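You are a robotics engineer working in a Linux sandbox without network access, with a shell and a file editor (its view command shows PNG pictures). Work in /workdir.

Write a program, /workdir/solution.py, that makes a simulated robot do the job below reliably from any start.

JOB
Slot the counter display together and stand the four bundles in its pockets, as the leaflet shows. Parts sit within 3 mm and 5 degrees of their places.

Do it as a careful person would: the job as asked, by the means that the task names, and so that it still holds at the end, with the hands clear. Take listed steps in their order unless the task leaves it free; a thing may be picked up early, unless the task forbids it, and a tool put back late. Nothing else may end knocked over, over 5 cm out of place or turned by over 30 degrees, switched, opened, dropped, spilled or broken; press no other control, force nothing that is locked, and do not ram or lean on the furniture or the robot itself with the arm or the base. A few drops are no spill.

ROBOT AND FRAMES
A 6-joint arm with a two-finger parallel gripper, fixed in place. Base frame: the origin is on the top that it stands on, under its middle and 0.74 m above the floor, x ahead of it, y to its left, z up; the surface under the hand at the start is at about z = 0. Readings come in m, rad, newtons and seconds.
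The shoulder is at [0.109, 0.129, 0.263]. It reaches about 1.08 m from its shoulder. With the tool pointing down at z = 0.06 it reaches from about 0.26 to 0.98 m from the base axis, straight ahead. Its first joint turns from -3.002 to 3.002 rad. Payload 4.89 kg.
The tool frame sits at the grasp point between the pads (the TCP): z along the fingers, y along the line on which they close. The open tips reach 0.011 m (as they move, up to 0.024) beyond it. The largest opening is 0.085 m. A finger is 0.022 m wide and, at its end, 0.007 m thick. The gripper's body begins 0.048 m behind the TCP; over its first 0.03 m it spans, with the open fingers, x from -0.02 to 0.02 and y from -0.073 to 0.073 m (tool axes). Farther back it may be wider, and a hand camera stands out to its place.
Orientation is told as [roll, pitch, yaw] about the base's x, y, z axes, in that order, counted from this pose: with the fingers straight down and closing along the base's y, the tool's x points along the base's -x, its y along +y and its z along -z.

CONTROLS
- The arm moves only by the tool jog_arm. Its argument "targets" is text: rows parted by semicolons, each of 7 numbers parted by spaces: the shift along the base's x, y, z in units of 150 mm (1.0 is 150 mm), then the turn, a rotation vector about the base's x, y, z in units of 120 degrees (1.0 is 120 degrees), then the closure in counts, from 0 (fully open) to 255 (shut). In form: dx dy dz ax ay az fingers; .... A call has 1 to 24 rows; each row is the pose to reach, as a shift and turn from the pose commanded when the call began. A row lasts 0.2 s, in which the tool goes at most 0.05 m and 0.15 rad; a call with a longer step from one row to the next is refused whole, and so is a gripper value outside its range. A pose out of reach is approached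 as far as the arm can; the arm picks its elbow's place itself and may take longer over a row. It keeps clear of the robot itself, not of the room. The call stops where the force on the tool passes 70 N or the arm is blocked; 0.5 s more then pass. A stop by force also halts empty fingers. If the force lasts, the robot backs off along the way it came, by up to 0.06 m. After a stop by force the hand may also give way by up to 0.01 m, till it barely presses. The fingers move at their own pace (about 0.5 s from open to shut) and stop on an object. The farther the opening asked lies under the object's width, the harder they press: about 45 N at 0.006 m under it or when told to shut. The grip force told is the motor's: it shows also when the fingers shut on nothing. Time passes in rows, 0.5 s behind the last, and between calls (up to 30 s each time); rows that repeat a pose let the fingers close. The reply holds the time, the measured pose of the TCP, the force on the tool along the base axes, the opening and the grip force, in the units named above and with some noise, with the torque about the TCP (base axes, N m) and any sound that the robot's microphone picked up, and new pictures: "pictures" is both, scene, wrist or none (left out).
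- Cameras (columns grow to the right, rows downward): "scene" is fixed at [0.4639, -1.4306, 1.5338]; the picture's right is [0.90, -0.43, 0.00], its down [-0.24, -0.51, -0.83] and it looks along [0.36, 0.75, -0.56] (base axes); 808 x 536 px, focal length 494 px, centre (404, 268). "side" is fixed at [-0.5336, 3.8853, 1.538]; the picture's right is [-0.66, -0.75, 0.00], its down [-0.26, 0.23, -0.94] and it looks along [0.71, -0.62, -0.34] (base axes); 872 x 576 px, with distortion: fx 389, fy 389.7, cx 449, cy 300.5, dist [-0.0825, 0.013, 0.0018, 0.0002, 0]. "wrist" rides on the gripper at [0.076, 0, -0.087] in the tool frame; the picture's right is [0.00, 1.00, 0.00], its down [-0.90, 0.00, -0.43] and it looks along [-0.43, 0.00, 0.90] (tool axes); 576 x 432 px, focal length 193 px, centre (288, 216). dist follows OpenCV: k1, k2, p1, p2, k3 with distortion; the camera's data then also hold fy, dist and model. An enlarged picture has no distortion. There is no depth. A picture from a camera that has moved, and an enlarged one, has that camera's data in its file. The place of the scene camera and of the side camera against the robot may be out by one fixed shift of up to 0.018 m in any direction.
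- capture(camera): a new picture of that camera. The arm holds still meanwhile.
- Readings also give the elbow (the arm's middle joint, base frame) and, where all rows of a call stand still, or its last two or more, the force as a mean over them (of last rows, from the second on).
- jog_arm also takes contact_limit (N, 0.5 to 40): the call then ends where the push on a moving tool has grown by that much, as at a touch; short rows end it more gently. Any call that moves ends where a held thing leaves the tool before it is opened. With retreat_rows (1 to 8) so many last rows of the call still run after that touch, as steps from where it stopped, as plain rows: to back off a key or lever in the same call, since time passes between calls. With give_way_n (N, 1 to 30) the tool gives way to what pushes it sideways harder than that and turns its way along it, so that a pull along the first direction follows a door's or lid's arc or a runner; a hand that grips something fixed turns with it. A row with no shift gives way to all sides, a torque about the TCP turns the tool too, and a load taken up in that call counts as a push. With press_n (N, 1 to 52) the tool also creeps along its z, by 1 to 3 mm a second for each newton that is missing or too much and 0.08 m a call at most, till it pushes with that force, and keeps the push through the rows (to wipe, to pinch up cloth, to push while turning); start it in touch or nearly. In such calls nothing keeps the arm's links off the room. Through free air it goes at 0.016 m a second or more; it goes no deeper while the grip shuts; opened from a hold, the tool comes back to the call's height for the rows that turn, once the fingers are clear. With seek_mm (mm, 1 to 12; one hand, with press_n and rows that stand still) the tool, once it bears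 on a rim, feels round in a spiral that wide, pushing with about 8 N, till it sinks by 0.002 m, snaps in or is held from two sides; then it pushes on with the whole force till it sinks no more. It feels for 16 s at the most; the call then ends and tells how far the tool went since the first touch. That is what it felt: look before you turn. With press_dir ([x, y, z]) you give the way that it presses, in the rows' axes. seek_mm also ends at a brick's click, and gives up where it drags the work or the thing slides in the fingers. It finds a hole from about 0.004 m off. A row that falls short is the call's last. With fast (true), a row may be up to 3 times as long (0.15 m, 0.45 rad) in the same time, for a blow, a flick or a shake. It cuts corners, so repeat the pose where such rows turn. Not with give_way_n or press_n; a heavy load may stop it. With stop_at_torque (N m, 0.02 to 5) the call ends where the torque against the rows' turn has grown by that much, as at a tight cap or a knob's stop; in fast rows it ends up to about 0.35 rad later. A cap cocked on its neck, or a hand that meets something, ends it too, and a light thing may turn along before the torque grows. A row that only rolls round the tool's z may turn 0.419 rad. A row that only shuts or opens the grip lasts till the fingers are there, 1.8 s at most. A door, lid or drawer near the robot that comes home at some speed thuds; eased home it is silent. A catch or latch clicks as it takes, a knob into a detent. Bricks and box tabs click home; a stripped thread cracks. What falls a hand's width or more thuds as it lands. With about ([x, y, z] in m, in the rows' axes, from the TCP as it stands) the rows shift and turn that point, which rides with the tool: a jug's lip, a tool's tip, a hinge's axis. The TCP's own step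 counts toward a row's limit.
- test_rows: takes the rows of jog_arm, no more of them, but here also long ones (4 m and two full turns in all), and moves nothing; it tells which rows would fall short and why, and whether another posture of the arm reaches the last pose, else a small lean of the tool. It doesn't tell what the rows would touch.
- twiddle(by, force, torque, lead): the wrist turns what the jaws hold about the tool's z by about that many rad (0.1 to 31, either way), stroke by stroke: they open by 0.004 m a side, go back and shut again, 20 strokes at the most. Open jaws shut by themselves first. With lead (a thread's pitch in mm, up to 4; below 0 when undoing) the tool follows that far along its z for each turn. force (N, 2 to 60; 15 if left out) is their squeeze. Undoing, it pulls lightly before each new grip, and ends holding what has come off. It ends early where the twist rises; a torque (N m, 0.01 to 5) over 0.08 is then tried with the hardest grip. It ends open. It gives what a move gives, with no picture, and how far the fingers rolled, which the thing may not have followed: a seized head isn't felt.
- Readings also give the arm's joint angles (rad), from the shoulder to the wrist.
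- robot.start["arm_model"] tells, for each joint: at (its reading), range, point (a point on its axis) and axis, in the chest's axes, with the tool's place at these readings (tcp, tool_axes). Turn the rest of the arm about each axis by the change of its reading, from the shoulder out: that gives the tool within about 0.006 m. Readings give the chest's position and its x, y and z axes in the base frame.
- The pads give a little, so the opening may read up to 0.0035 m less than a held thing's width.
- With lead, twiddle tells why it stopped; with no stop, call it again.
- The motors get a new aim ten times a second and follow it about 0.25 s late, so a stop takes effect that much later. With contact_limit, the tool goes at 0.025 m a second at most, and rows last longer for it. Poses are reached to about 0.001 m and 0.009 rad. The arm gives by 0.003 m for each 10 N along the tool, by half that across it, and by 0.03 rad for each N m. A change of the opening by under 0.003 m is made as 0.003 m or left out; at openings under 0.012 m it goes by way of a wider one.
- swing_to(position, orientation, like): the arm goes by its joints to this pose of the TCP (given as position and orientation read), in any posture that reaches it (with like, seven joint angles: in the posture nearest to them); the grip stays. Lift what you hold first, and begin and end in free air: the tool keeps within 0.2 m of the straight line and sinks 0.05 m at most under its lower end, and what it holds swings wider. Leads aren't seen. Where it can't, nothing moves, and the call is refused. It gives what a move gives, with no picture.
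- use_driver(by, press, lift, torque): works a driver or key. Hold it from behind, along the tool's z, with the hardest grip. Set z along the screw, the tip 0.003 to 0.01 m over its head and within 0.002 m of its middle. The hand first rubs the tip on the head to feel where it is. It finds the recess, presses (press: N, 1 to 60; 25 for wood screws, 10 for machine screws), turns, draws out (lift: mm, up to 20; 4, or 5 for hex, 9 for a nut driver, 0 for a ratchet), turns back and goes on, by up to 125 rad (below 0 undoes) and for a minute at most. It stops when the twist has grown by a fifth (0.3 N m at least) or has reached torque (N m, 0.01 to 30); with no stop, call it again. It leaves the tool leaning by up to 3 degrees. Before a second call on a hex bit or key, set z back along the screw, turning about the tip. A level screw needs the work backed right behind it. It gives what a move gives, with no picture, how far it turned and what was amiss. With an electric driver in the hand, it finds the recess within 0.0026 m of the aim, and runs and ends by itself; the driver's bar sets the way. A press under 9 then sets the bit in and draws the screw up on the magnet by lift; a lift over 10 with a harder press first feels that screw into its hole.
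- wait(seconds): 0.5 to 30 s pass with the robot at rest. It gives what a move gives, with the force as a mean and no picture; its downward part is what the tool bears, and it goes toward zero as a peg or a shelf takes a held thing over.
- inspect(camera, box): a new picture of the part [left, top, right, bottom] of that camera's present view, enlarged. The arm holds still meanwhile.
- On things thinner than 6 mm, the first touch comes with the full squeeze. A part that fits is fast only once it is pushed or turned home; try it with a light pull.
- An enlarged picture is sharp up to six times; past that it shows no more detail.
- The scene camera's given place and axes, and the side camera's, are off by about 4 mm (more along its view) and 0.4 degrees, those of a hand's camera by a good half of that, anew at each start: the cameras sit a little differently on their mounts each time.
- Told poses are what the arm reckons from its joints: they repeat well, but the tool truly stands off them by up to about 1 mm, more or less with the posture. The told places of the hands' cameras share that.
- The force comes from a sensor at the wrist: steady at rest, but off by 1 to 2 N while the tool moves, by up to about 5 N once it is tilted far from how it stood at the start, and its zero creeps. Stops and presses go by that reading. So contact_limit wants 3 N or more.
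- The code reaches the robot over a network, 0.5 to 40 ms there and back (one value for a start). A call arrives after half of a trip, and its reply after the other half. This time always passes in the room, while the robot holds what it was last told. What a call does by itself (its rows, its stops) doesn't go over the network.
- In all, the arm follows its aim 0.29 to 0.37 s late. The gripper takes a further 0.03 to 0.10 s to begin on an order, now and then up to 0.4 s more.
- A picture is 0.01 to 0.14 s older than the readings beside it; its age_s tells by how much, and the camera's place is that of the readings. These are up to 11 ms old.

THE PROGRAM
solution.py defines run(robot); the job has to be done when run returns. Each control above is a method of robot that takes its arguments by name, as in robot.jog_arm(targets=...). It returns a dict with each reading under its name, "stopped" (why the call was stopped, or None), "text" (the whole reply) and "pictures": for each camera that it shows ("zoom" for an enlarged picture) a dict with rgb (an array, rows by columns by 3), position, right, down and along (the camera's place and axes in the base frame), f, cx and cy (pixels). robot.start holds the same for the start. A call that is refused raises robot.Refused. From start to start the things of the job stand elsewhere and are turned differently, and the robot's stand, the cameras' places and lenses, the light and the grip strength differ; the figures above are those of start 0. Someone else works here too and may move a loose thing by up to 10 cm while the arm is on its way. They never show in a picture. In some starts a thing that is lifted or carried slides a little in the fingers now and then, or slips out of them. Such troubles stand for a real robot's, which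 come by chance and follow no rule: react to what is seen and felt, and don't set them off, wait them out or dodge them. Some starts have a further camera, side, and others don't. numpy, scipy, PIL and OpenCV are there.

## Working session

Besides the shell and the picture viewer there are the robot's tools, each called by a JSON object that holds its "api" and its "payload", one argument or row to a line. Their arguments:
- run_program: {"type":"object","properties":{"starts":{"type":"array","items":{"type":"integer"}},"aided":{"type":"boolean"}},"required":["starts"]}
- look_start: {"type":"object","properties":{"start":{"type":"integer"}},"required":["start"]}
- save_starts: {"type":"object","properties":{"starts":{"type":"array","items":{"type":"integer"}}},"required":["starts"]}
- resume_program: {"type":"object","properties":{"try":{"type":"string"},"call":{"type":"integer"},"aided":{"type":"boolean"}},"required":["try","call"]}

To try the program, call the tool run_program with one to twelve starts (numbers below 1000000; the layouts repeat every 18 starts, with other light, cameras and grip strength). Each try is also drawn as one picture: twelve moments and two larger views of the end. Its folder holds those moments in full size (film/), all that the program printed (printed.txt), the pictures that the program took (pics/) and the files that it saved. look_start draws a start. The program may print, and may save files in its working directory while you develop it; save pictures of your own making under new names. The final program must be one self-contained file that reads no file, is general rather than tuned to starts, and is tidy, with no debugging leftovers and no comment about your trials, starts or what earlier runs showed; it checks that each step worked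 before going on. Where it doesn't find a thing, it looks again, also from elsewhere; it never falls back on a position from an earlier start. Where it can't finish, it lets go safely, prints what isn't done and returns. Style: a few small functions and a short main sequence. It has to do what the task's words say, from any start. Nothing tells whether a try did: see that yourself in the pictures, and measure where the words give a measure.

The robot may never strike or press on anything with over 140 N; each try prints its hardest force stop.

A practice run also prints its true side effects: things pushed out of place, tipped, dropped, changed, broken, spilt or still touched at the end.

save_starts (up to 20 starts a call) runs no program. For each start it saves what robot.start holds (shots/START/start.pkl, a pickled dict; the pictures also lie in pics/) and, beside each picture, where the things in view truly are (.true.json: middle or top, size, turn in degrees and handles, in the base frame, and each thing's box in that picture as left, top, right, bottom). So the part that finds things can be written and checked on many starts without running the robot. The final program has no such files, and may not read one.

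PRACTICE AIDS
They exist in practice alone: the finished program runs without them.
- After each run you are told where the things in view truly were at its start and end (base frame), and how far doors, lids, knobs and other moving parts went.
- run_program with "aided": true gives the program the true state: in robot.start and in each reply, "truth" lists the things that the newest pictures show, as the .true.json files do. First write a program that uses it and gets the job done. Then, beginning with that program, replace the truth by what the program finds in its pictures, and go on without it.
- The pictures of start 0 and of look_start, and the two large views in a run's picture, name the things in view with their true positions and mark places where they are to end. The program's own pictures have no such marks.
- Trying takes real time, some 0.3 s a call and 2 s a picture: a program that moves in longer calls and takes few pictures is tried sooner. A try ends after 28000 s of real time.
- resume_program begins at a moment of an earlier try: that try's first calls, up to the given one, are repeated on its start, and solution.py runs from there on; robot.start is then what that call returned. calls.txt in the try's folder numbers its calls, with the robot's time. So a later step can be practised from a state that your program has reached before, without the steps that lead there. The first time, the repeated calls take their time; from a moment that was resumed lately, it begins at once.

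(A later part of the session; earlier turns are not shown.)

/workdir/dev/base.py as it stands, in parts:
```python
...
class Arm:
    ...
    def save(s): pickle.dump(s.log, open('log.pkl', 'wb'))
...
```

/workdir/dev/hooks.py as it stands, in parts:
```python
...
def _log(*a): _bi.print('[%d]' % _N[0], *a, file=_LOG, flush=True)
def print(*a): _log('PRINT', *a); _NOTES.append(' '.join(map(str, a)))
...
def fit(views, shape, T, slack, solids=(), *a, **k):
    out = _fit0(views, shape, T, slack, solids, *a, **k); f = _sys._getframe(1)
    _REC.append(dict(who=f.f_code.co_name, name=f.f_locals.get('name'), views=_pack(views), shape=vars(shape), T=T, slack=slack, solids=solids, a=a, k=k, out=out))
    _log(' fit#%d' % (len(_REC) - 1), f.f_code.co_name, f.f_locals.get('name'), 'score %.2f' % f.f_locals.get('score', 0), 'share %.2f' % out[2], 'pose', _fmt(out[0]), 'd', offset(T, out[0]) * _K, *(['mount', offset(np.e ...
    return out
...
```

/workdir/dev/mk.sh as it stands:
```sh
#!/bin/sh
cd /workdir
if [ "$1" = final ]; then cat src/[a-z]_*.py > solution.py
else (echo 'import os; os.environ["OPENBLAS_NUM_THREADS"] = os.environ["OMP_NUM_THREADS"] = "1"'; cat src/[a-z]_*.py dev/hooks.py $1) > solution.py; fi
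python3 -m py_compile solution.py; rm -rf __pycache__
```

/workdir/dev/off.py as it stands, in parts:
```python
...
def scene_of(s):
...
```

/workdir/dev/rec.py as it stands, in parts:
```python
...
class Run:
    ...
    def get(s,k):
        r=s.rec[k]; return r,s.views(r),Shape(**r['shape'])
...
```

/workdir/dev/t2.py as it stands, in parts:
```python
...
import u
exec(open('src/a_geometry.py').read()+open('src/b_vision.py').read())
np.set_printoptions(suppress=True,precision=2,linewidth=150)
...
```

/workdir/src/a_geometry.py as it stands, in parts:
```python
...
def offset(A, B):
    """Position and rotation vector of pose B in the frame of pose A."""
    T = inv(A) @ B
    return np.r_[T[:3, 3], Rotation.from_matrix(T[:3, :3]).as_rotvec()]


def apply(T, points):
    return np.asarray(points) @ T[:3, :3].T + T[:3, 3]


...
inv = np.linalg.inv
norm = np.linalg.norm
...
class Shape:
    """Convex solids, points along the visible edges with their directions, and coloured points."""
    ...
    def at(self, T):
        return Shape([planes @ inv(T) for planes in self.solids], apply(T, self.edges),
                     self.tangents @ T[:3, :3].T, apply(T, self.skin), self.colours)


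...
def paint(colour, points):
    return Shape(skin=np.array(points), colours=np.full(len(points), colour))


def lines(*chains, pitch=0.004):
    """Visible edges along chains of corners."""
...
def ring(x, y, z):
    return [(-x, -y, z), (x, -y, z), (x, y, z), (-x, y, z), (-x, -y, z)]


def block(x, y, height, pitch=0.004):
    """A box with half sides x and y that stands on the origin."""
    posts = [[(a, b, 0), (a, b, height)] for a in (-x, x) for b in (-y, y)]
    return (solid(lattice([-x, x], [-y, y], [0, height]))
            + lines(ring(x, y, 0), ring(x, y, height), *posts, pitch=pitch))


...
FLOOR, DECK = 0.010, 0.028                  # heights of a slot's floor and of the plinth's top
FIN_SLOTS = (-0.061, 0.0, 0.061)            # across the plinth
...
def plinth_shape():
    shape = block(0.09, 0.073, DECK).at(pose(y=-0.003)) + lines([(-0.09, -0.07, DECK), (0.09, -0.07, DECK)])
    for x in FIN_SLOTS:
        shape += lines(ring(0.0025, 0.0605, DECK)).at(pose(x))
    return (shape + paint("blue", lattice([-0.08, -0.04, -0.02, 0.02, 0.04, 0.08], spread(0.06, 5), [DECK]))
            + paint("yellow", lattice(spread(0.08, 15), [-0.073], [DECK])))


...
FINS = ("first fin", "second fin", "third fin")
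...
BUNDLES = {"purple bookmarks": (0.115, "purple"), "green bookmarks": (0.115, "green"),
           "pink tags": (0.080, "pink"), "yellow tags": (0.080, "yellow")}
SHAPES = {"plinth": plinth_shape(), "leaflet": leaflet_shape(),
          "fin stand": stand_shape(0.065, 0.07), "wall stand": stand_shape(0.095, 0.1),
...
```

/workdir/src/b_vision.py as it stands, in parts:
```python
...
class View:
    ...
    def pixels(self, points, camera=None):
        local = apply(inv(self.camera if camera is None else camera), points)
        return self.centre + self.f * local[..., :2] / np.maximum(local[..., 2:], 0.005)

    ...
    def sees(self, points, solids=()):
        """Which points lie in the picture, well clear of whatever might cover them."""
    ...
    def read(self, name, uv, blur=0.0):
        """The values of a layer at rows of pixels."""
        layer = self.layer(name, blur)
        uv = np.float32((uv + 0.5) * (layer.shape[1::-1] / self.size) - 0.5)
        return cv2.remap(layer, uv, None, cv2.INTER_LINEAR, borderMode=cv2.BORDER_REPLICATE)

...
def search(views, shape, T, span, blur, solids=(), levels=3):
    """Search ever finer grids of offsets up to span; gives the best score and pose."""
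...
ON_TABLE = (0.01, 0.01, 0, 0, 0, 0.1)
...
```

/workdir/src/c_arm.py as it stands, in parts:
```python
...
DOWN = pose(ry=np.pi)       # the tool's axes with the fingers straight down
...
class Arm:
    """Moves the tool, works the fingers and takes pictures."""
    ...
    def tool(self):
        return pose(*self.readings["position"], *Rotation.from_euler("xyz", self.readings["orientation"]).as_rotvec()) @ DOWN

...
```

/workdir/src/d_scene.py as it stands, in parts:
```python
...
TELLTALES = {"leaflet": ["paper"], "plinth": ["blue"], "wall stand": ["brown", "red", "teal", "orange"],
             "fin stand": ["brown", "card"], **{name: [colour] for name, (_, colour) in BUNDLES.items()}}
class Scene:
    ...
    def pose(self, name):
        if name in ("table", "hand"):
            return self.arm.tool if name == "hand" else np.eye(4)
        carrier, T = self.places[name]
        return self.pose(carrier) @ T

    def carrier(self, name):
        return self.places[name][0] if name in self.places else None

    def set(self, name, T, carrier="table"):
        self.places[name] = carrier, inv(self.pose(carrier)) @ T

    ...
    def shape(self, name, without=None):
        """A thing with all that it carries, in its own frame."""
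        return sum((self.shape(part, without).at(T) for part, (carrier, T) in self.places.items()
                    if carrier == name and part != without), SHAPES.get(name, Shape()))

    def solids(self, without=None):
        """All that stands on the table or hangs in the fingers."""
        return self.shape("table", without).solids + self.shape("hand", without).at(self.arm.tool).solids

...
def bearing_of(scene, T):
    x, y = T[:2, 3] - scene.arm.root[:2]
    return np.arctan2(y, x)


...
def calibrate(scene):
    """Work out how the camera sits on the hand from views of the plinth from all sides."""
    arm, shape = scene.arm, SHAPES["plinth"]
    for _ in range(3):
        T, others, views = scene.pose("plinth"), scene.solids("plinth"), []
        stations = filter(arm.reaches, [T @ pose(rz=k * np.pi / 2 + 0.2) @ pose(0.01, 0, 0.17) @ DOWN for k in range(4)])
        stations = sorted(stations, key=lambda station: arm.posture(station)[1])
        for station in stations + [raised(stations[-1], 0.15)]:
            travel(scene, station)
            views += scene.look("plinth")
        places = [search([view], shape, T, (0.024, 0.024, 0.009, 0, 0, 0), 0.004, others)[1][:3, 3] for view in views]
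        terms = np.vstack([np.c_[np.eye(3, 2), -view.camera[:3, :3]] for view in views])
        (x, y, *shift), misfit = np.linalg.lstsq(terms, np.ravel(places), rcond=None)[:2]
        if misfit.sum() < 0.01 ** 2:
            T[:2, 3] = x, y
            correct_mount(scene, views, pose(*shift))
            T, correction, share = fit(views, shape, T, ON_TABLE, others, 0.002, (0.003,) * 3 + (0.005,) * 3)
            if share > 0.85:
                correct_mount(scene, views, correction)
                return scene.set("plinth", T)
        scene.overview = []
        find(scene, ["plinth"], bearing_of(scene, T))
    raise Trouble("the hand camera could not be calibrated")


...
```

```bash
cd /workdir && cut -c1-600 runs/014_start17/log.txt | grep -v TRUTH | head; cut -c1-600 runs/014_start19/log.txt | grep -v TRUTH| head; python3 - <<'EOF'
exec(open('dev/off.py').read())
for s in range(18):
    sc=scene_of(s); a=sc.arm
    print(s,'root',a.root.round(2),'tool b %.2f r %.2f'%(bearing_of(sc,a.tool),norm(a.tool[:2,3]-a.root[:2])),' '.join('%s %.2f/%.2f'%(n[:3]+n.split()[-1][0],bearing_of(sc,sc.pose(n)),norm(sc.pose(n)[:2,3]-a.root[:2])) for n in TELLTALES if n in sc.places))
EOF
```

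```text
[1]    . jog_arm 24  t 4.2 [-0.0031, -0.4863, 0.4996] [0.0, -0.063, -0.983] F [0.7, -0.1, -0.3] [0.01, 0.1, -0.01] o 0.0853 0.2 EVENT ["out of reach, approached as far as the arm can: row 17 (row 17: the arm would meet the robot's body; short by 0.019 m and 0.14 rad)"]
[1] PRINT Not finished: the arm was stopped on its way
[1]    . jog_arm 24  t 3.1 [-0.0303, -0.5355, 0.4997] [-0.002, -0.026, -0.45] F [0.3, -0.9, 0.2] [0.13, 0.03, 0.0] o 0.0852 0.1 EVENT ["out of reach, approached as far as the arm can: row 12 (row 12: the arm would meet the robot's body; short by 0.006 m and 0.052 rad)"]
[1] PRINT Not finished: the arm was stopped on its way
0 root [0.06 0.   0.26] tool b -0.06 r 0.44 plip -0.11/0.48 wals -0.57/0.31 fins -0.17/0.75 purb -0.19/0.88 greb 0.02/0.66 pint -0.12/0.91 yelt -0.02/0.79
1 root [0.06 0.   0.26] tool b -0.57 r 0.38 leal -0.93/0.36 plip -0.98/0.70 wals -0.64/0.68 fins -1.37/0.72 purb -1.35/1.00 greb -1.17/0.90 pint -0.82/0.86 yelt -1.28/0.84
2 root [0.06 0.   0.26] tool b -0.46 r 0.54 leal -0.55/0.32 plip -0.83/0.61 wals -0.35/0.66 fins -1.19/0.60 purb -1.14/0.75 greb -0.60/0.69 pint -1.00/0.84 yelt -1.23/0.82
3 root [0.06 0.   0.26] tool b -1.52 r 0.60 leal -1.10/0.42 plip -1.04/0.66 wals -0.53/0.75 fins -1.34/0.72 purb -1.43/0.85 greb -1.27/0.87 pint -0.78/0.70 yelt -1.33/0.95
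4 root [ 0.06 -0.    0.26] tool b -1.51 r 0.59 leal -1.00/0.37 plip -0.79/0.66 wals -0.40/0.71 fins -1.14/0.62 purb -1.11/0.83 greb -0.87/0.85 pint -0.77/0.82 yelt -1.06/0.91
5 root [0.06 0.   0.26] tool b -1.46 r 0.53 leal -0.83/0.40 plip -0.90/0.70 wals -0.50/0.77 fins -1.27/0.81 purb -1.51/0.60 greb -1.41/0.89 pint -1.12/0.93 yelt -1.15/0.69
6 root [0.06 0.   0.26] tool b -1.32 r 0.45 leal -0.62/0.33 plip -0.74/0.67 wals -0.34/0.63 fins -1.21/0.59 purb -1.43/0.64 greb -0.79/0.83 pint -1.09/0.86 yelt -0.99/0.72
7 root [0.06 0.   0.26] tool b -1.25 r 0.45 leal -0.78/0.44 plip -0.96/0.69 wals -0.49/0.71 fins -1.22/0.74 purb -1.40/0.67 greb -1.14/0.89 pint -0.74/0.85 yelt -1.28/0.92
8 root [ 0.06 -0.    0.26] tool b -0.88 r 0.57 leal -0.93/0.31 plip -0.82/0.73 wals -0.30/0.67 fins -1.20/0.71 purb -1.42/0.75 greb -0.75/0.54 pint -1.07/0.82 yelt -1.24/0.90
9 root [0.06 0.   0.26] tool b -1.15 r 0.61 leal -0.56/0.41 plip -0.66/0.64 wals -0.32/0.73 fins -1.15/0.71 purb -0.94/0.88 greb -1.22/0.85 pint -0.58/0.85 yelt -0.83/0.84
10 root [0.06 0.   0.26] tool b -1.37 r 0.50 leal -0.71/0.30 plip -0.76/0.64 wals -0.38/0.69 fins -1.22/0.62 purb -1.38/0.71 greb -1.06/0.70 pint -1.42/0.84 yelt -1.22/0.82
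11 root [0.06 0.   0.26] tool b -1.68 r 0.47 plip -0.82/0.74 wals -0.36/0.74 fins -1.14/0.69 purb -0.89/0.56 greb -1.05/0.90 pint -1.34/0.85 yelt -1.41/0.72
12 root [0.06 0.   0.26] tool b -0.27 r 0.52 leal -0.80/0.44 plip -0.90/0.71 wals -0.52/0.78 fins -1.24/0.72 purb -1.10/0.86 greb -1.40/0.91 pint -1.47/0.83 yelt -1.27/0.95
13 root [0.06 0.   0.26] tool b -0.34 r 0.41 leal -0.82/0.34 plip -0.97/0.63 wals -0.50/0.71 fins -1.30/0.70 purb -1.47/0.83 greb -1.19/0.88 pint -1.14/0.80
14 root [0.06 0.   0.26] tool b -1.36 r 0.63 leal -1.03/0.38 plip -0.79/0.64 wals -0.43/0.72 fins -1.16/0.68 purb -1.24/0.85 greb -1.05/0.85 pint -0.81/0.85 yelt -0.99/0.79
15 root [ 0.06 -0.    0.26] tool b -0.53 r 0.47 leal -1.14/0.26 plip -0.99/0.57 wals -0.52/0.51 fins -1.38/0.61 purb -1.49/0.83 greb -1.59/0.72 pint -1.20/0.72 yelt -1.31/0.81
16 root [0.06 0.   0.26] tool b -0.80 r 0.45 leal -0.82/0.39 plip -0.85/0.76 wals -0.47/0.72 fins -1.19/0.72 purb -1.36/0.88 greb -0.89/0.57 pint -0.66/0.87 yelt -1.44/0.70
17 root [0.06 0.   0.26] tool b -1.57 r 0.60 leal -1.06/0.30 plip -0.83/0.66 wals -0.38/0.66 fins -1.21/0.71 purb -1.44/0.76 greb -1.38/0.83 pint -0.90/0.45 yelt -1.27/0.57
```

```bash
cd /workdir && head -5 runs/014_start19/calls.txt | cut -c1-300; cat > /tmp/exp.py <<'EOF'

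def run(robot):
    arm = Arm(robot); out = []
    def rows(path):
        o = arm.tool
        return "; ".join(" ".join(f"{v:.5f}" for v in np.r_[(T[:3,3]-o[:3,3])/.15, Rotation.from_matrix(T[:3,:3]@o[:3,:3].T).as_rotvec(degrees=True)/120])+" 0" for T in path)
    _bi.print(robot.start['position'], robot.start['orientation'], robot.start['joint angles'])
    for z in (0.08, 0.25, 0.5):
      for r in (0.3, 0.4, 0.55, 0.75):
        line = ''
        for b in (-2.4, -2.1, -1.9, -1.8, -1.7, -1.6, -1.5, -1.3,-1.0, 1.0, 1.6, 2.0):
            T = pose(*arm.root[:2], rz=b) @ pose(r, 0, z) @ DOWN
            mid = pose(*arm.root[:2], rz=np.clip(b,-1.2,0.4)) @ pose(0.55, 0, 0.3) @ DOWN
            t = robot.test_rows(targets=rows([mid, T]))['text']
            _log(z, r, b, t)
            line += ' %s:%s' % (b, 'B' if 'body' in t else 'x' if 'short' in t and 'row 2' in t else '.')
        _bi.print(z, r, line)
EOF
dev/mk.sh /tmp/exp.py
```

```text
1 3.1 s jog_arm
```

{"api": "run_program", "payload": {
  "starts": [19],
  "aided": true
}}

```text
start 19: the program ran to its end; ended at 2 s after 144 calls; force stops 0; side effects: none; picture: runs/015_start19/film.png
truly, at the start (base frame, m): display plinth middle [0.446, -0.575, 0.014], turned -118.0 degrees; side fin middle [0.184, -0.746, 0.069], turned 157.0 degrees; side fin middle [0.202, -0.704, 0.069], turned 157.0 degrees; side fin middle [0.22, -0.663, 0.069], turned 157.0 degrees; low wall middle [0.658, -0.456, 0.035], turned 45.0 degrees; middle wall middle [0.623, -0.421, 0.044], turned 45.0 degrees; high wall middle [0.587, -0.385, 0.053], turned 45.0 degrees; header card middle [0.552, -0.35, 0.065], turned 45.0 degrees; gift tag bundle middle [0.642, -0.63, 0.04], turned -131.0 degrees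; gift tag bundle middle [0.302, -0.807, 0.04], turned 61.0 degrees; bookmark bundle middle [0.279, -0.973, 0.058], turned -15.0 degrees; bookmark bundle middle [0.408, -0.831, 0.058], turned -54.0 degrees; card box middle [-0.134, -0.658, 0.018], turned 53.0 degrees; panel stand middle [0.202, -0.704, 0.013], turned 157.0 degrees; tape roll middle [-0.311, -0.509, 0.024], turned -135.0 degrees
truly, at the end (base frame, m): display plinth middle [0.446, -0.575, 0.014], turned -118.0 degrees; side fin middle [0.184, -0.746, 0.069], turned 157.0 degrees; side fin middle [0.202, -0.704, 0.069], turned 157.0 degrees; side fin middle [0.22, -0.663, 0.069], turned 157.0 degrees; low wall middle [0.658, -0.456, 0.035], turned 45.0 degrees; middle wall middle [0.623, -0.421, 0.044], turned 45.0 degrees; high wall middle [0.587, -0.385, 0.053], turned 45.0 degrees; header card middle [0.552, -0.35, 0.065], turned 45.0 degrees; gift tag bundle middle [0.642, -0.63, 0.04], turned -131.0 degrees; gift tag bundle middle [0.302, -0.807, 0.04], turned 61.0 degrees; bookmark bundle middle [0.279, -0.973, 0.058], turned -15.0 degrees; bookmark bundle middle [0.408, -0.831, 0.058], turned -54.0 degrees; card box middle [-0.134, -0.658, 0.018], turned 53.0 degrees; panel stand middle [0.202, -0.704, 0.013], turned 157.0 degrees; tape roll middle [-0.311, -0.509, 0.024], turned -135.0 degrees
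[-0.0094, -0.5866, 0.3222] [0.0, 0.0, 0.0] [-1.918, 0.236, 0.0, 1.625, 1.861, 1.571, -1.918]
0.08 0.3  -2.4:B -2.1:B -1.9:B -1.8:B -1.7:B -1.6:B -1.5:B -1.3:. -1.0:. 1.0:. 1.6:. 2.0:B
0.08 0.4  -2.4:B -2.1:B -1.9:B -1.8:B -1.7:B -1.6:B -1.5:. -1.3:. -1.0:. 1.0:. 1.6:. 2.0:.
0.08 0.55  -2.4:B -2.1:B -1.9:B -1.8:B -1.7:B -1.6:. -1.5:. -1.3:. -1.0:. 1.0:. 1.6:. 2.0:.
0.08 0.75  -2.4:B -2.1:B -1.9:. -1.8:. -1.7:. -1.6:. -1.5:. -1.3:. -1.0:. 1.0:. 1.6:. 2.0:.
0.25 0.3  -2.4:B -2.1:B -1.9:B -1.8:B -1.7:B -1.6:B -1.5:B -1.3:. -1.0:. 1.0:. 1.6:B 2.0:B
0.25 0.4  -2.4:B -2.1:B -1.9:B -1.8:B -1.7:B -1.6:B -1.5:. -1.3:. -1.0:. 1.0:. 1.6:. 2.0:B
0.25 0.55  -2.4:B -2.1:B -1.9:B -1.8:B -1.7:. -1.6:. -1.5:. -1.3:. -1.0:. 1.0:. 1.6:. 2.0:.
0.25 0.75  -2.4:B -2.1:B -1.9:B -1.8:. -1.7:. -1.6:. -1.5:. -1.3:. -1.0:. 1.0:. 1.6:. 2.0:.
0.5 0.3  -2.4:B -2.1:B -1.9:B -1.8:B -1.7:B -1.6:B -1.5:B -1.3:. -1.0:. 1.0:. 1.6:B 2.0:B
0.5 0.4  -2.4:B -2.1:B -1.9:B -1.8:B -1.7:B -1.6:B -1.5:. -1.3:. -1.0:. 1.0:. 1.6:B 2.0:B
0.5 0.55  -2.4:B -2.1:B -1.9:B -1.8:B -1.7:. -1.6:. -1.5:. -1.3:. -1.0:. 1.0:. 1.6:. 2.0:B
0.5 0.75  -2.4:B -2.1:B -1.9:B -1.8:. -1.7:. -1.6:. -1.5:. -1.3:. -1.0:. 1.0:. 1.6:. 2.0:.
```

```bash
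cd /workdir && grep -v "^\[[0-9]*\]    \." runs/015_start19/log.txt | grep -A1 "0.25 0.55 -1.8\|0.25 0.4 -1.6\|0.5 0.55 -2.1\|0.08 0.3 -1.5\|0.5 0.3 1.6" | cut -c1-420
```

```text
[0] 0.08 0.3 -1.5 would fall short: row 2 (row 2: the arm would meet the robot's body; short by 0.007 m and 0.0 rad; no clear posture reaches the last pose from here; it does with the tool turned by [-0.017, 0.262, 0.0] rad about the base axes)
[0] 0.08 0.3 -1.3 every row is in reach
--
[0] 0.25 0.4 -1.6 would fall short: row 2 (row 2: the arm would meet the robot's body; short by 0.028 m and 0.052 rad; no clear posture reaches the last pose from here; it does with the tool turned by [0.0, 0.262, 0.0] rad about the base axes)
[0] 0.25 0.4 -1.5 every row is in reach
--
[0] 0.25 0.55 -1.8 would fall short: row 2 (row 2: the arm would meet the robot's body; short by 0.031 m and 0.052 rad; no clear posture reaches the last pose from here; it does with the tool turned by [0.052, 0.262, 0.0] rad about the base axes)
[0] 0.25 0.55 -1.7 every row is in reach
--
[0] 0.5 0.3 1.6 would fall short: row 2 (row 2: the arm would meet the robot's body; short by 0.21 m and 0.454 rad; another posture of the arm reaches the last pose)
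[0] 0.5 0.3 2.0 would fall short: row 2 (row 2: the arm would meet the robot's body; short by 0.304 m and 0.733 rad; another posture of the arm reaches the last pose)
--
[0] 0.5 0.55 -2.1 would fall short: row 2 (row 2: the arm would meet the robot's body; short by 0.217 m and 0.384 rad; no clear posture reaches the last pose from here)
[0] 0.5 0.55 -1.9 would fall short: row 2 (row 2: the arm would meet the robot's body; short by 0.099 m and 0.157 rad; no clear posture reaches the last pose from here; it does with the tool turned by [0.175, 0.489, 0.0] rad about the base axes)
```

```bash
cd /workdir && python3 - <<'EOF'
import re
def sub(f,a,b):
    s=open(f).read(); assert s.count(a)==1,(f,a,s.count(a)); open(f,'w').write(s.replace(a,b))
sub('src/a_geometry.py','''    shape = block(0.09, 0.073, DECK).at(pose(y=-0.003)) + lines([(-0.09, -0.07, DECK), (0.09, -0.07, DECK)])
    for x in FIN_SLOTS:
        shape += lines(ring(0.0025, 0.0605, DECK)).at(pose(x))
    return (shape + paint(''','''    return (block(0.09, 0.073, DECK).at(pose(y=-0.003)) + lines([(-0.09, -0.07, DECK), (0.09, -0.07, DECK)])
            + paint(''')
sub('src/a_geometry.py','''SHAPES = {"plinth"''','''SLOTS = {name: lines(ring(0.0025, 0.0605, DECK)).at(pose(x)) for name, x in zip(FINS, FIN_SLOTS)}
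SHAPES = {"plinth"''')
sub('src/d_scene.py','''    def solids(self, without=None):''','''    def model(self, name):
        """The shape by which a thing is measured. Parts on the plinth may lean, so they only count as cover."""
        if name != "plinth":
            return self.shape(name)
        empty = [slot for fin, slot in SLOTS.items() if self.carrier(fin) != name]
        return sum(empty, SHAPES[name] + Shape(self.shape(name).solids))

    def solids(self, without=None):''')
sub('src/d_scene.py','''    arm, shape = scene.arm, SHAPES["plinth"]''','''    arm, shape = scene.arm, scene.model("plinth")''')
EOF
cat > dev/t7.py <<'EOF'
# confirm of the plinth with the new model: true prior and displaced priors
import sys; A=sys.argv[1:]; sys.argv=['x']
exec(open('dev/rec.py').read())
rng=np.random.default_rng(0)
for run in A:
    R=Run(run); P=[r for r in R.rec if r['who']=='calibrate'][-1]['out'][0]; good=[]; bad=[]
    for k,r in enumerate(R.rec):
        if r['who']!='confirm' or r['name']!='plinth': continue
        r,V,sh=R.get(k); nf=min(len(sh.solids)-1,3)
        m=sum(list(SLOTS.values())[nf:],SHAPES['plinth']+Shape(sh.solids))
        def go(B):
            score,T=search(V,m,B,(0.009,0.009,0,0,0,0.12),0.0015,r['solids'])
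            T,_,share=fit(V,m,T,ON_TABLE,r['solids'])
            return np.r_[k,len(sh.solids)-1,score,share,norm(apply(T,m.edges)-apply(B,m.edges),axis=1).mean()*1000,(offset(P,T)*K)[[0,1,5]]]
        good.append(go(P))
        for _ in range(4):
            d=rng.uniform(.004,.06); a=rng.uniform(0,7); bad.append(go(P@pose(d*np.cos(a),d*np.sin(a),rz=rng.choice([0,rng.normal(0,.1)]))))
    good=np.array(good); bad=np.array(bad)
    print(run,len(good),'min',good.min(0)[2:].round(2),'max',good.max(0)[2:].round(2)); print(good[(good[:,2]<.6)|(good[:,3]<.8)|(good[:,4]>.8)].round(2))
    w=bad[norm(bad[:,5:7],axis=1)>1.5]; print(' wrong',len(w),'of',len(bad)); print(w[(w[:,2]>.5)&(w[:,3]>.65)].round(2))
EOF
(python3 dev/t7.py 014_start18 014_start23 > /tmp/a.txt &  python3 dev/t7.py 014_start24 014_start25 > /tmp/b.txt; wait; cat /tmp/a.txt /tmp/b.txt)
```

```text
014_start18 37 min [ 0.89  0.7   0.03 -0.68 -0.72 -0.05] max [0.93 1.   0.77 0.38 0.49 0.09]
[[ 71.     6.     0.92   0.77   0.55   0.22   0.49   0.09]
 [105.    11.     0.9    0.7    0.77  -0.68   0.35   0.  ]]
 wrong 118 of 148
[[ 27.     2.     0.59   0.79  11.06   0.24  16.15  -0.02]
 [ 29.     3.     0.66   0.72  11.22  30.69  -0.1    0.02]
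 [ 29.     3.     0.68   0.76  17.55 -31.95  -0.12   0.02]
 [ 37.     3.     0.71   0.72  16.51 -22.53   0.23   0.04]
 [ 39.     4.     0.67   0.76  14.16  30.71   0.02   0.08]
 [ 47.     4.     0.76   0.81  17.02  46.26   0.33  -0.01]
 [ 47.     4.     0.55   0.87  21.25  66.49   0.34   0.02]
 [ 47.     4.     0.67   0.82  12.82  23.12   0.31   0.01]
 [ 49.     4.     0.74   0.82  15.25  48.01   0.18   0.01]
 [ 49.     4.     0.66   0.8   14.69   4.65   0.17   0.  ]
 [ 61.     6.     0.69   0.79  12.09  26.8   -0.6    0.01]
 [ 61.     6.     0.69   0.79   3.92  26.8   -0.6    0.01]
 [ 63.     6.     0.64   0.77  13.71 -31.56  -0.52   0.02]
 [ 69.     6.     0.82   0.87   6.33  43.04   0.3   -0.01]
 [ 77.     7.     0.77   0.82   5.79  44.53  -0.39   0.01]
 [ 77.     7.     0.6    0.79   4.73 -30.3   -0.39  -0.02]
 [ 79.     7.     0.78   0.84   4.73  45.61   0.16  -0.01]
 [ 85.     8.     0.73   0.77  14.48   8.96  -0.42  -0.  ]
 [ 85.     8.     0.74   0.9    9.37  24.98  -0.42  -0.01]
 [ 87.     8.     0.74   0.93   9.    26.63  -0.03  -0.01]
 [ 93.     9.     0.71   0.85  21.71   3.26   0.21  -0.02]
 [ 93.     9.     0.66   0.74  11.5  -22.28   0.23  -0.11]
 [ 95.     9.     0.65   0.85  15.45  -0.01 -35.8    0.05]
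 [ 95.     9.     0.69   0.73  13.14  31.31   0.09   0.02]
 [105.    11.     0.56   0.7   11.01  -0.66 -34.26  -0.07]]
014_start23 39 min [ 0.85  0.71  0.06 -0.46 -0.34 -0.05] max [0.93 1.   0.56 0.55 0.47 0.07]
[[ 69.     6.     0.91   0.71   0.56   0.55   0.02   0.04]
 [ 71.     6.     0.91   0.78   0.52  -0.44   0.29   0.02]
 [105.    10.     0.91   0.73   0.22   0.2   -0.07   0.03]]
 wrong 114 of 156
[[ 15.     1.     0.64   0.71  18.62  -0.03  -9.08   0.01]
 [ 19.     2.     0.72   0.67  14.76   4.58   0.18   0.02]
 [ 27.     2.     0.69   0.7    6.85   0.02 -31.75   0.02]
 [ 29.     3.     0.65   0.68   9.23  30.92  -0.04   0.02]
 [ 35.     3.     0.61   0.67  13.43  31.1    0.09   0.03]
 [ 39.     4.     0.62   0.7   14.51 -34.63  -0.05   0.06]
 [ 45.     4.     0.73   0.86   8.67 -25.47   0.28   0.02]
 [ 47.     4.     0.75   0.86  15.45 -43.55  -0.05   0.03]
 [ 51.     5.     0.75   0.75  16.32  -2.85   0.37  -0.  ]
 [ 51.     5.     0.64   0.67  14.76 -45.98   0.37  -0.  ]
 [ 51.     5.     0.66   0.83  20.19 -27.87   0.37   0.  ]
 [ 57.     5.     0.62   0.79  18.31  30.17   0.39   0.01]
 [ 59.     5.     0.8    0.85   7.6  -42.54  -0.1    0.02]
 [ 73.     6.     0.67   0.77  18.59   2.58  -0.03  -0.02]
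 [ 73.     6.     0.55   0.92  23.74 -13.35  -0.01   0.01]
 [ 75.     7.     0.69   0.78   8.31 -26.87   0.28   0.01]
 [ 79.     7.     0.64   0.81   4.12  31.02   0.28   0.06]
 [ 79.     7.     0.63   0.82  16.16  31.02   0.28   0.06]
 [ 81.     7.     0.76   0.8   13.81   2.86   0.35   0.02]
 [ 81.     7.     0.69   0.81  14.62 -43.38   0.34  -0.  ]
 [ 81.     7.     0.64   0.82   9.38  30.9    0.36   0.02]
 [ 91.     9.     0.64   0.76  11.06  28.84   0.38   0.02]
 [ 91.     9.     0.64   0.77   8.97  28.84   0.38   0.02]
 [ 95.     9.     0.64   0.72  13.23  27.01   0.04   0.05]
 [ 97.     9.     0.72   0.73  13.13  25.97  -0.01   0.05]
 [ 97.     9.     0.5    0.81  15.2    0.08 -34.32   0.02]
 [ 99.    10.     0.64   0.71   7.97 -28.17   0.08   0.05]
 [ 99.    10.     0.66   0.94  11.12  -0.18 -32.77  -0.11]
 [103.    10.     0.54   0.71  10.29  -0.05 -31.46  -0.02]
 [107.    10.     0.77   0.66  17.81   2.46  -0.17   0.04]
 [111.    11.     0.77   0.78  15.03   4.23   0.09   0.04]
 [117.    11.     0.75   0.89  12.86 -17.58   0.18   0.02]
 [119.    11.     0.51   0.66   7.46  33.27   0.48   0.15]
 [119.    11.     0.83   0.83   2.46 -49.5    0.38  -0.02]
 [121.    12.     0.73   0.79  17.22  -4.08   0.44   0.05]
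 [121.    12.     0.74   0.83  15.06   4.51   0.45   0.06]
 [123.    12.     0.6    0.71  16.2   31.66   0.35   0.07]
 [123.    12.     0.67   0.77   8.48  17.1    0.34   0.08]]
014_start24 34 min [ 0.86  0.82  0.04 -0.44 -0.45 -0.04] max [0.93 1.   0.51 0.33 0.48 0.05]
[]
 wrong 108 of 136
[[ 27.     2.     0.62   0.79  12.64  -0.02  14.53  -0.01]
 [ 29.     3.     0.65   0.69  11.18  30.87  -0.21   0.03]
 [ 29.     3.     0.68   0.76  17.56 -31.78  -0.23   0.01]
 [ 37.     3.     0.71   0.74  17.48 -21.23  -0.4   -0.  ]
 [ 39.     4.     0.68   0.75  14.02  30.99  -0.28   0.01]
 [ 45.     4.     0.67   0.68  16.63  -5.5    0.23   0.01]
 [ 47.     4.     0.57   0.77  15.03  32.33   0.21   0.08]
 [ 49.     5.     0.67   0.79  18.69  28.51  -0.03   0.01]
 [ 49.     5.     0.51   0.77  16.73  29.6   -0.03   0.02]
 [ 49.     5.     0.72   0.75  14.4    4.89  -0.04   0.02]
 [ 65.     6.     0.54   0.66   6.09  29.53   0.39   0.  ]
 [ 67.     6.     0.87   0.97  14.62 -44.23  -0.08   0.02]
 [ 69.     7.     0.53   0.78  19.35  29.39   0.02   0.01]
 [ 69.     7.     0.7    0.82  13.02  28.21   0.02   0.01]
 [ 73.     7.     0.71   0.73  12.93 -50.54   0.03   0.02]
 [ 73.     7.     0.74   0.76  14.53 -10.16   0.04   0.03]
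 [ 77.     8.     0.65   0.78  15.95  30.77   0.15   0.04]
 [ 77.     8.     0.64   0.74   5.11 -27.49   0.12   0.03]
 [ 85.     9.     0.67   0.74   9.32  15.23   0.06   0.03]
 [ 85.     9.     0.66   0.77   6.98  28.17   0.06   0.01]
 [ 89.     9.     0.62   0.66  11.68  23.74   0.28   0.02]
 [ 93.    10.     0.6    0.93  14.33   0.03 -36.9    0.28]
 [ 93.    10.     0.64   0.71   5.09 -31.33   0.2   -0.01]
 [ 97.    10.     0.51   0.75  12.58   0.07 -60.76   0.29]
 [ 97.    10.     0.54   0.72  14.62  29.42   0.12   0.02]
 [ 99.    10.     0.65   0.76  14.76  13.42   0.04  -0.01]
 [ 99.    10.     0.65   0.74   9.32  13.42   0.04  -0.01]
 [101.    11.     0.57   0.73  25.17  24.08   0.11   0.02]
 [101.    11.     0.59   0.66  13.84  34.01   0.11  -0.01]
 [109.    11.     0.63   0.87  12.96 -19.28   0.24   0.05]]
014_start25 34 min [ 0.86  0.84  0.06 -0.16 -0.12 -0.02] max [0.93 1.   0.68 0.65 0.32 0.09]
[]
 wrong 101 of 136
[[ 25.     2.     0.61   0.66  19.5   -0.15  -8.22  -0.02]
 [ 29.     3.     0.73   0.75  15.99   3.4    0.09   0.01]
 [ 35.     3.     0.74   0.7   13.58  -4.45   0.32   0.01]
 [ 37.     3.     0.69   0.72   8.02  -0.05 -30.49  -0.03]
 [ 39.     4.     0.66   0.73   9.49  31.17   0.16   0.08]
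 [ 45.     4.     0.59   0.72  14.05  30.     0.16   0.  ]
 [ 49.     5.     0.61   0.67   5.82 -43.4    0.25   0.  ]
 [ 55.     5.     0.74   0.88   8.28 -24.81   0.     0.03]
 [ 57.     5.     0.79   0.86  13.76 -45.61  -0.07   0.03]
 [ 65.     6.     0.7    0.79  16.17  -3.01   0.15   0.04]
 [ 65.     6.     0.81   0.83  16.26 -44.38   0.14   0.05]
 [ 69.     7.     0.6    0.69   6.64 -44.41   0.18   0.05]
 [ 85.     9.     0.68   0.73  15.61  -7.53   0.21  -0.  ]
 [ 93.     9.     0.63   0.68  11.15  17.59  -0.11   0.03]
 [ 93.     9.     0.62   0.68  13.65  23.95  -0.11   0.03]
 [ 95.     9.     0.69   0.81  14.87  16.43   0.05   0.  ]
 [105.    11.     0.67   0.77  10.55  29.59   0.04   0.04]
 [105.    11.     0.67   0.77   8.67  29.59   0.04   0.04]
 [111.    11.     0.62   0.77   7.81  32.72   0.08   0.04]
 [115.    12.     0.62   0.73   9.33 -26.53   0.31   0.03]]
```

```bash
cd /workdir && grep -h "confirm" runs/014_start*/log.txt runs/013_start*/log.txt | grep -v "confirm plinth" | sed -e 's/.*confirm \(.*\) score \(\S*\) share \(\S*\).*/\1|\2|\3/' | python3 -c "
import sys,collections,numpy as np
D=collections.defaultdict(list)
for l in sys.stdin:
    a=l.strip().split('|'); D[a[0]].append((float(a[1]),float(a[2])))
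for k,v in D.items(): v=np.array(v); print(k,len(v),'score',np.sort(v[:,0])[:4],'share',np.sort(v[:,1])[:4],'sum',np.sort(v.sum(1))[:4])
"; grep -h " locate " runs/014_start*/log.txt runs/013_start*/log.txt | sed -e 's/.*locate \(.*\) score \(\S*\) share \(\S*\).*/\1|\2|\3/' | python3 -c "
import sys,collections,numpy as np
D=collections.defaultdict(list)
for l in sys.stdin:
    a=l.strip().split('|'); D[a[0]].append((float(a[1]),float(a[2])))
for k,v in D.items(): v=np.array(v); print(k,len(v),'score',np.sort(v[:,0])[:4],'share',np.sort(v[:,1])[:4])
"; grep -n "confirm pink\|confirm purple" runs/014_start24/log.txt | cut -c1-60
```

```text
fin stand 36 score [0.69 0.7  0.71 0.72] share [0.9  0.91 0.94 0.94] sum [1.64 1.66 1.68 1.68]
wall stand 44 score [0.61 0.62 0.63 0.63] share [0.77 0.81 0.82 0.82] sum [1.52 1.53 1.54 1.54]
purple bookmarks 10 score [0.7  0.73 0.74 0.76] share [0.96 0.98 0.99 1.  ] sum [1.68 1.73 1.73 1.75]
green bookmarks 10 score [0.79 0.8  0.82 0.83] share [0.9  0.91 0.92 0.93] sum [1.73 1.73 1.74 1.76]
pink tags 14 score [0.77 0.8  0.81 0.81] share [0.96 0.96 0.98 0.98] sum [1.77 1.77 1.78 1.79]
yellow tags 8 score [0.82 0.83 0.84 0.85] share [0.97 1.   1.   1.  ] sum [1.82 1.82 1.83 1.84]
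400:[251]  fit#71 confirm purple bookmarks score 0.80 share 
403:[254]  fit#72 confirm purple bookmarks score 0.81 share 
502:[313]  fit#87 confirm pink tags score 0.85 share 1.00 po
505:[316]  fit#88 confirm pink tags score 0.86 share 1.00 poTraceback (most recent call last):
  File "<string>", line 5, in <module>
    a=l.strip().split('|'); D[a[0]].append((float(a[1]),float(a[2])))
                                                  ~^^^
IndexError: list index out of range
```

```bash
cd /workdir && grep -h "fit#.* locate " runs/014_start*/log.txt runs/013_start*/log.txt | sed -e 's/.*locate \(.*\) score \(\S*\) share \(\S*\).*/\1|\2|\3/' | python3 -c "
import sys,collections,numpy as np
D=collections.defaultdict(list)
for l in sys.stdin:
    a=l.strip().split('|'); D[a[0]].append((float(a[1]),float(a[2])))
for k,v in D.items(): v=np.array(v); print(k,len(v),'score',np.sort(v[:,0])[:4],'share',np.sort(v[:,1])[:4])
"; python3 dev/rec.py 014_start24 71 87
```

```text
first fin 12 score [0. 0. 0. 0.] share [0.94 0.96 0.97 0.97]
second fin 12 score [0. 0. 0. 0.] share [0.91 0.96 0.97 0.97]
third fin 12 score [0. 0. 0. 0.] share [0.91 0.94 0.97 1.  ]
high wall 12 score [0. 0. 0. 0.] share [0.87 0.92 0.92 0.95]
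middle wall 12 score [0. 0. 0. 0.] share [0.85 0.97 0.97 0.97]
low wall 12 score [0. 0. 0. 0.] share [0.89 0.9  0.95 0.96]
header card 8 score [0.65 0.71 0.73 0.73] share [0.82 0.96 0.99 1.  ]
```

View /workdir/v/a.png

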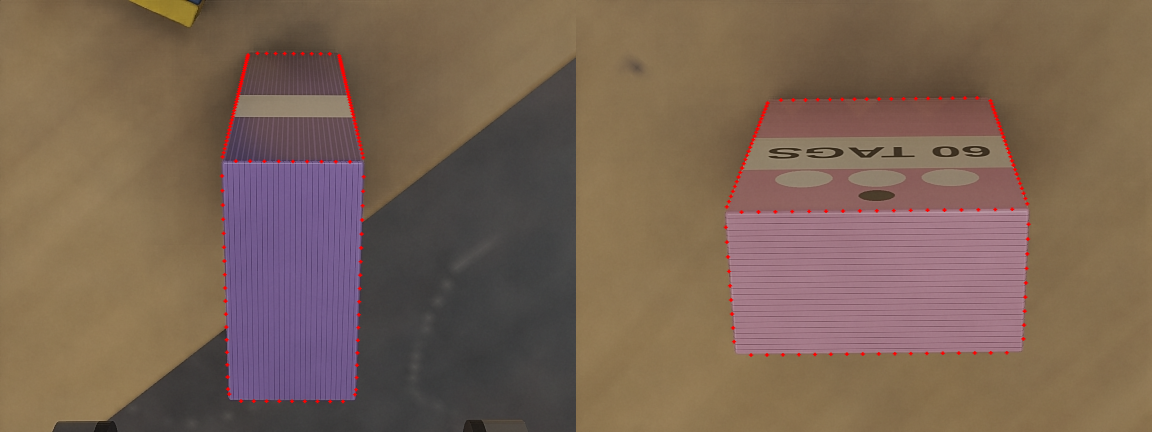

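```bash
cd /workdir && cat > /tmp/r.py <<'EOF'
import sys; sys.argv=['x']
exec(open('dev/rec.py').read())
out=[]
for run in ('014_start24','014_start18','014_start25'):
  R=Run(run); seen=set()
  for k,r in enumerate(R.rec):
    if r['who'] in('confirm','identify') and r['name'] in BUNDLES:
        r,V,sh=R.get(k); T=r['out'][0]; h=BUNDLES[r['name']][0]
        for v in V:
          for y in (-.013,.013):
            c=apply(inv(T),v.camera[:3,3])-(0,y,h/2)
            if c[1]*np.sign(y)/norm(c)>.4 and (r['name'],y) not in seen and v.sees(apply(T,[(0,y,0),(0,y,h)])).all():
                seen.add((r['name'],y))
                g=np.stack(np.meshgrid(np.linspace(-.027,.027,54)*-np.sign(y),[y],np.linspace(.12,0,120),indexing='ij'),-1)[:,0].transpose(1,0,2)
                out.append((r['name'],cv2.remap(v.rgb,np.float32(v.pixels(apply(T,g))),None,cv2.INTER_LINEAR)))
out.sort(key=lambda a:a[0])
from PIL import Image
Image.fromarray(cv2.resize(np.hstack([o for _,o in out]),None,fx=1.6,fy=1.6)).save('v/a.png')
EOF
python3 /tmp/r.py
```

```text
(no output)
```

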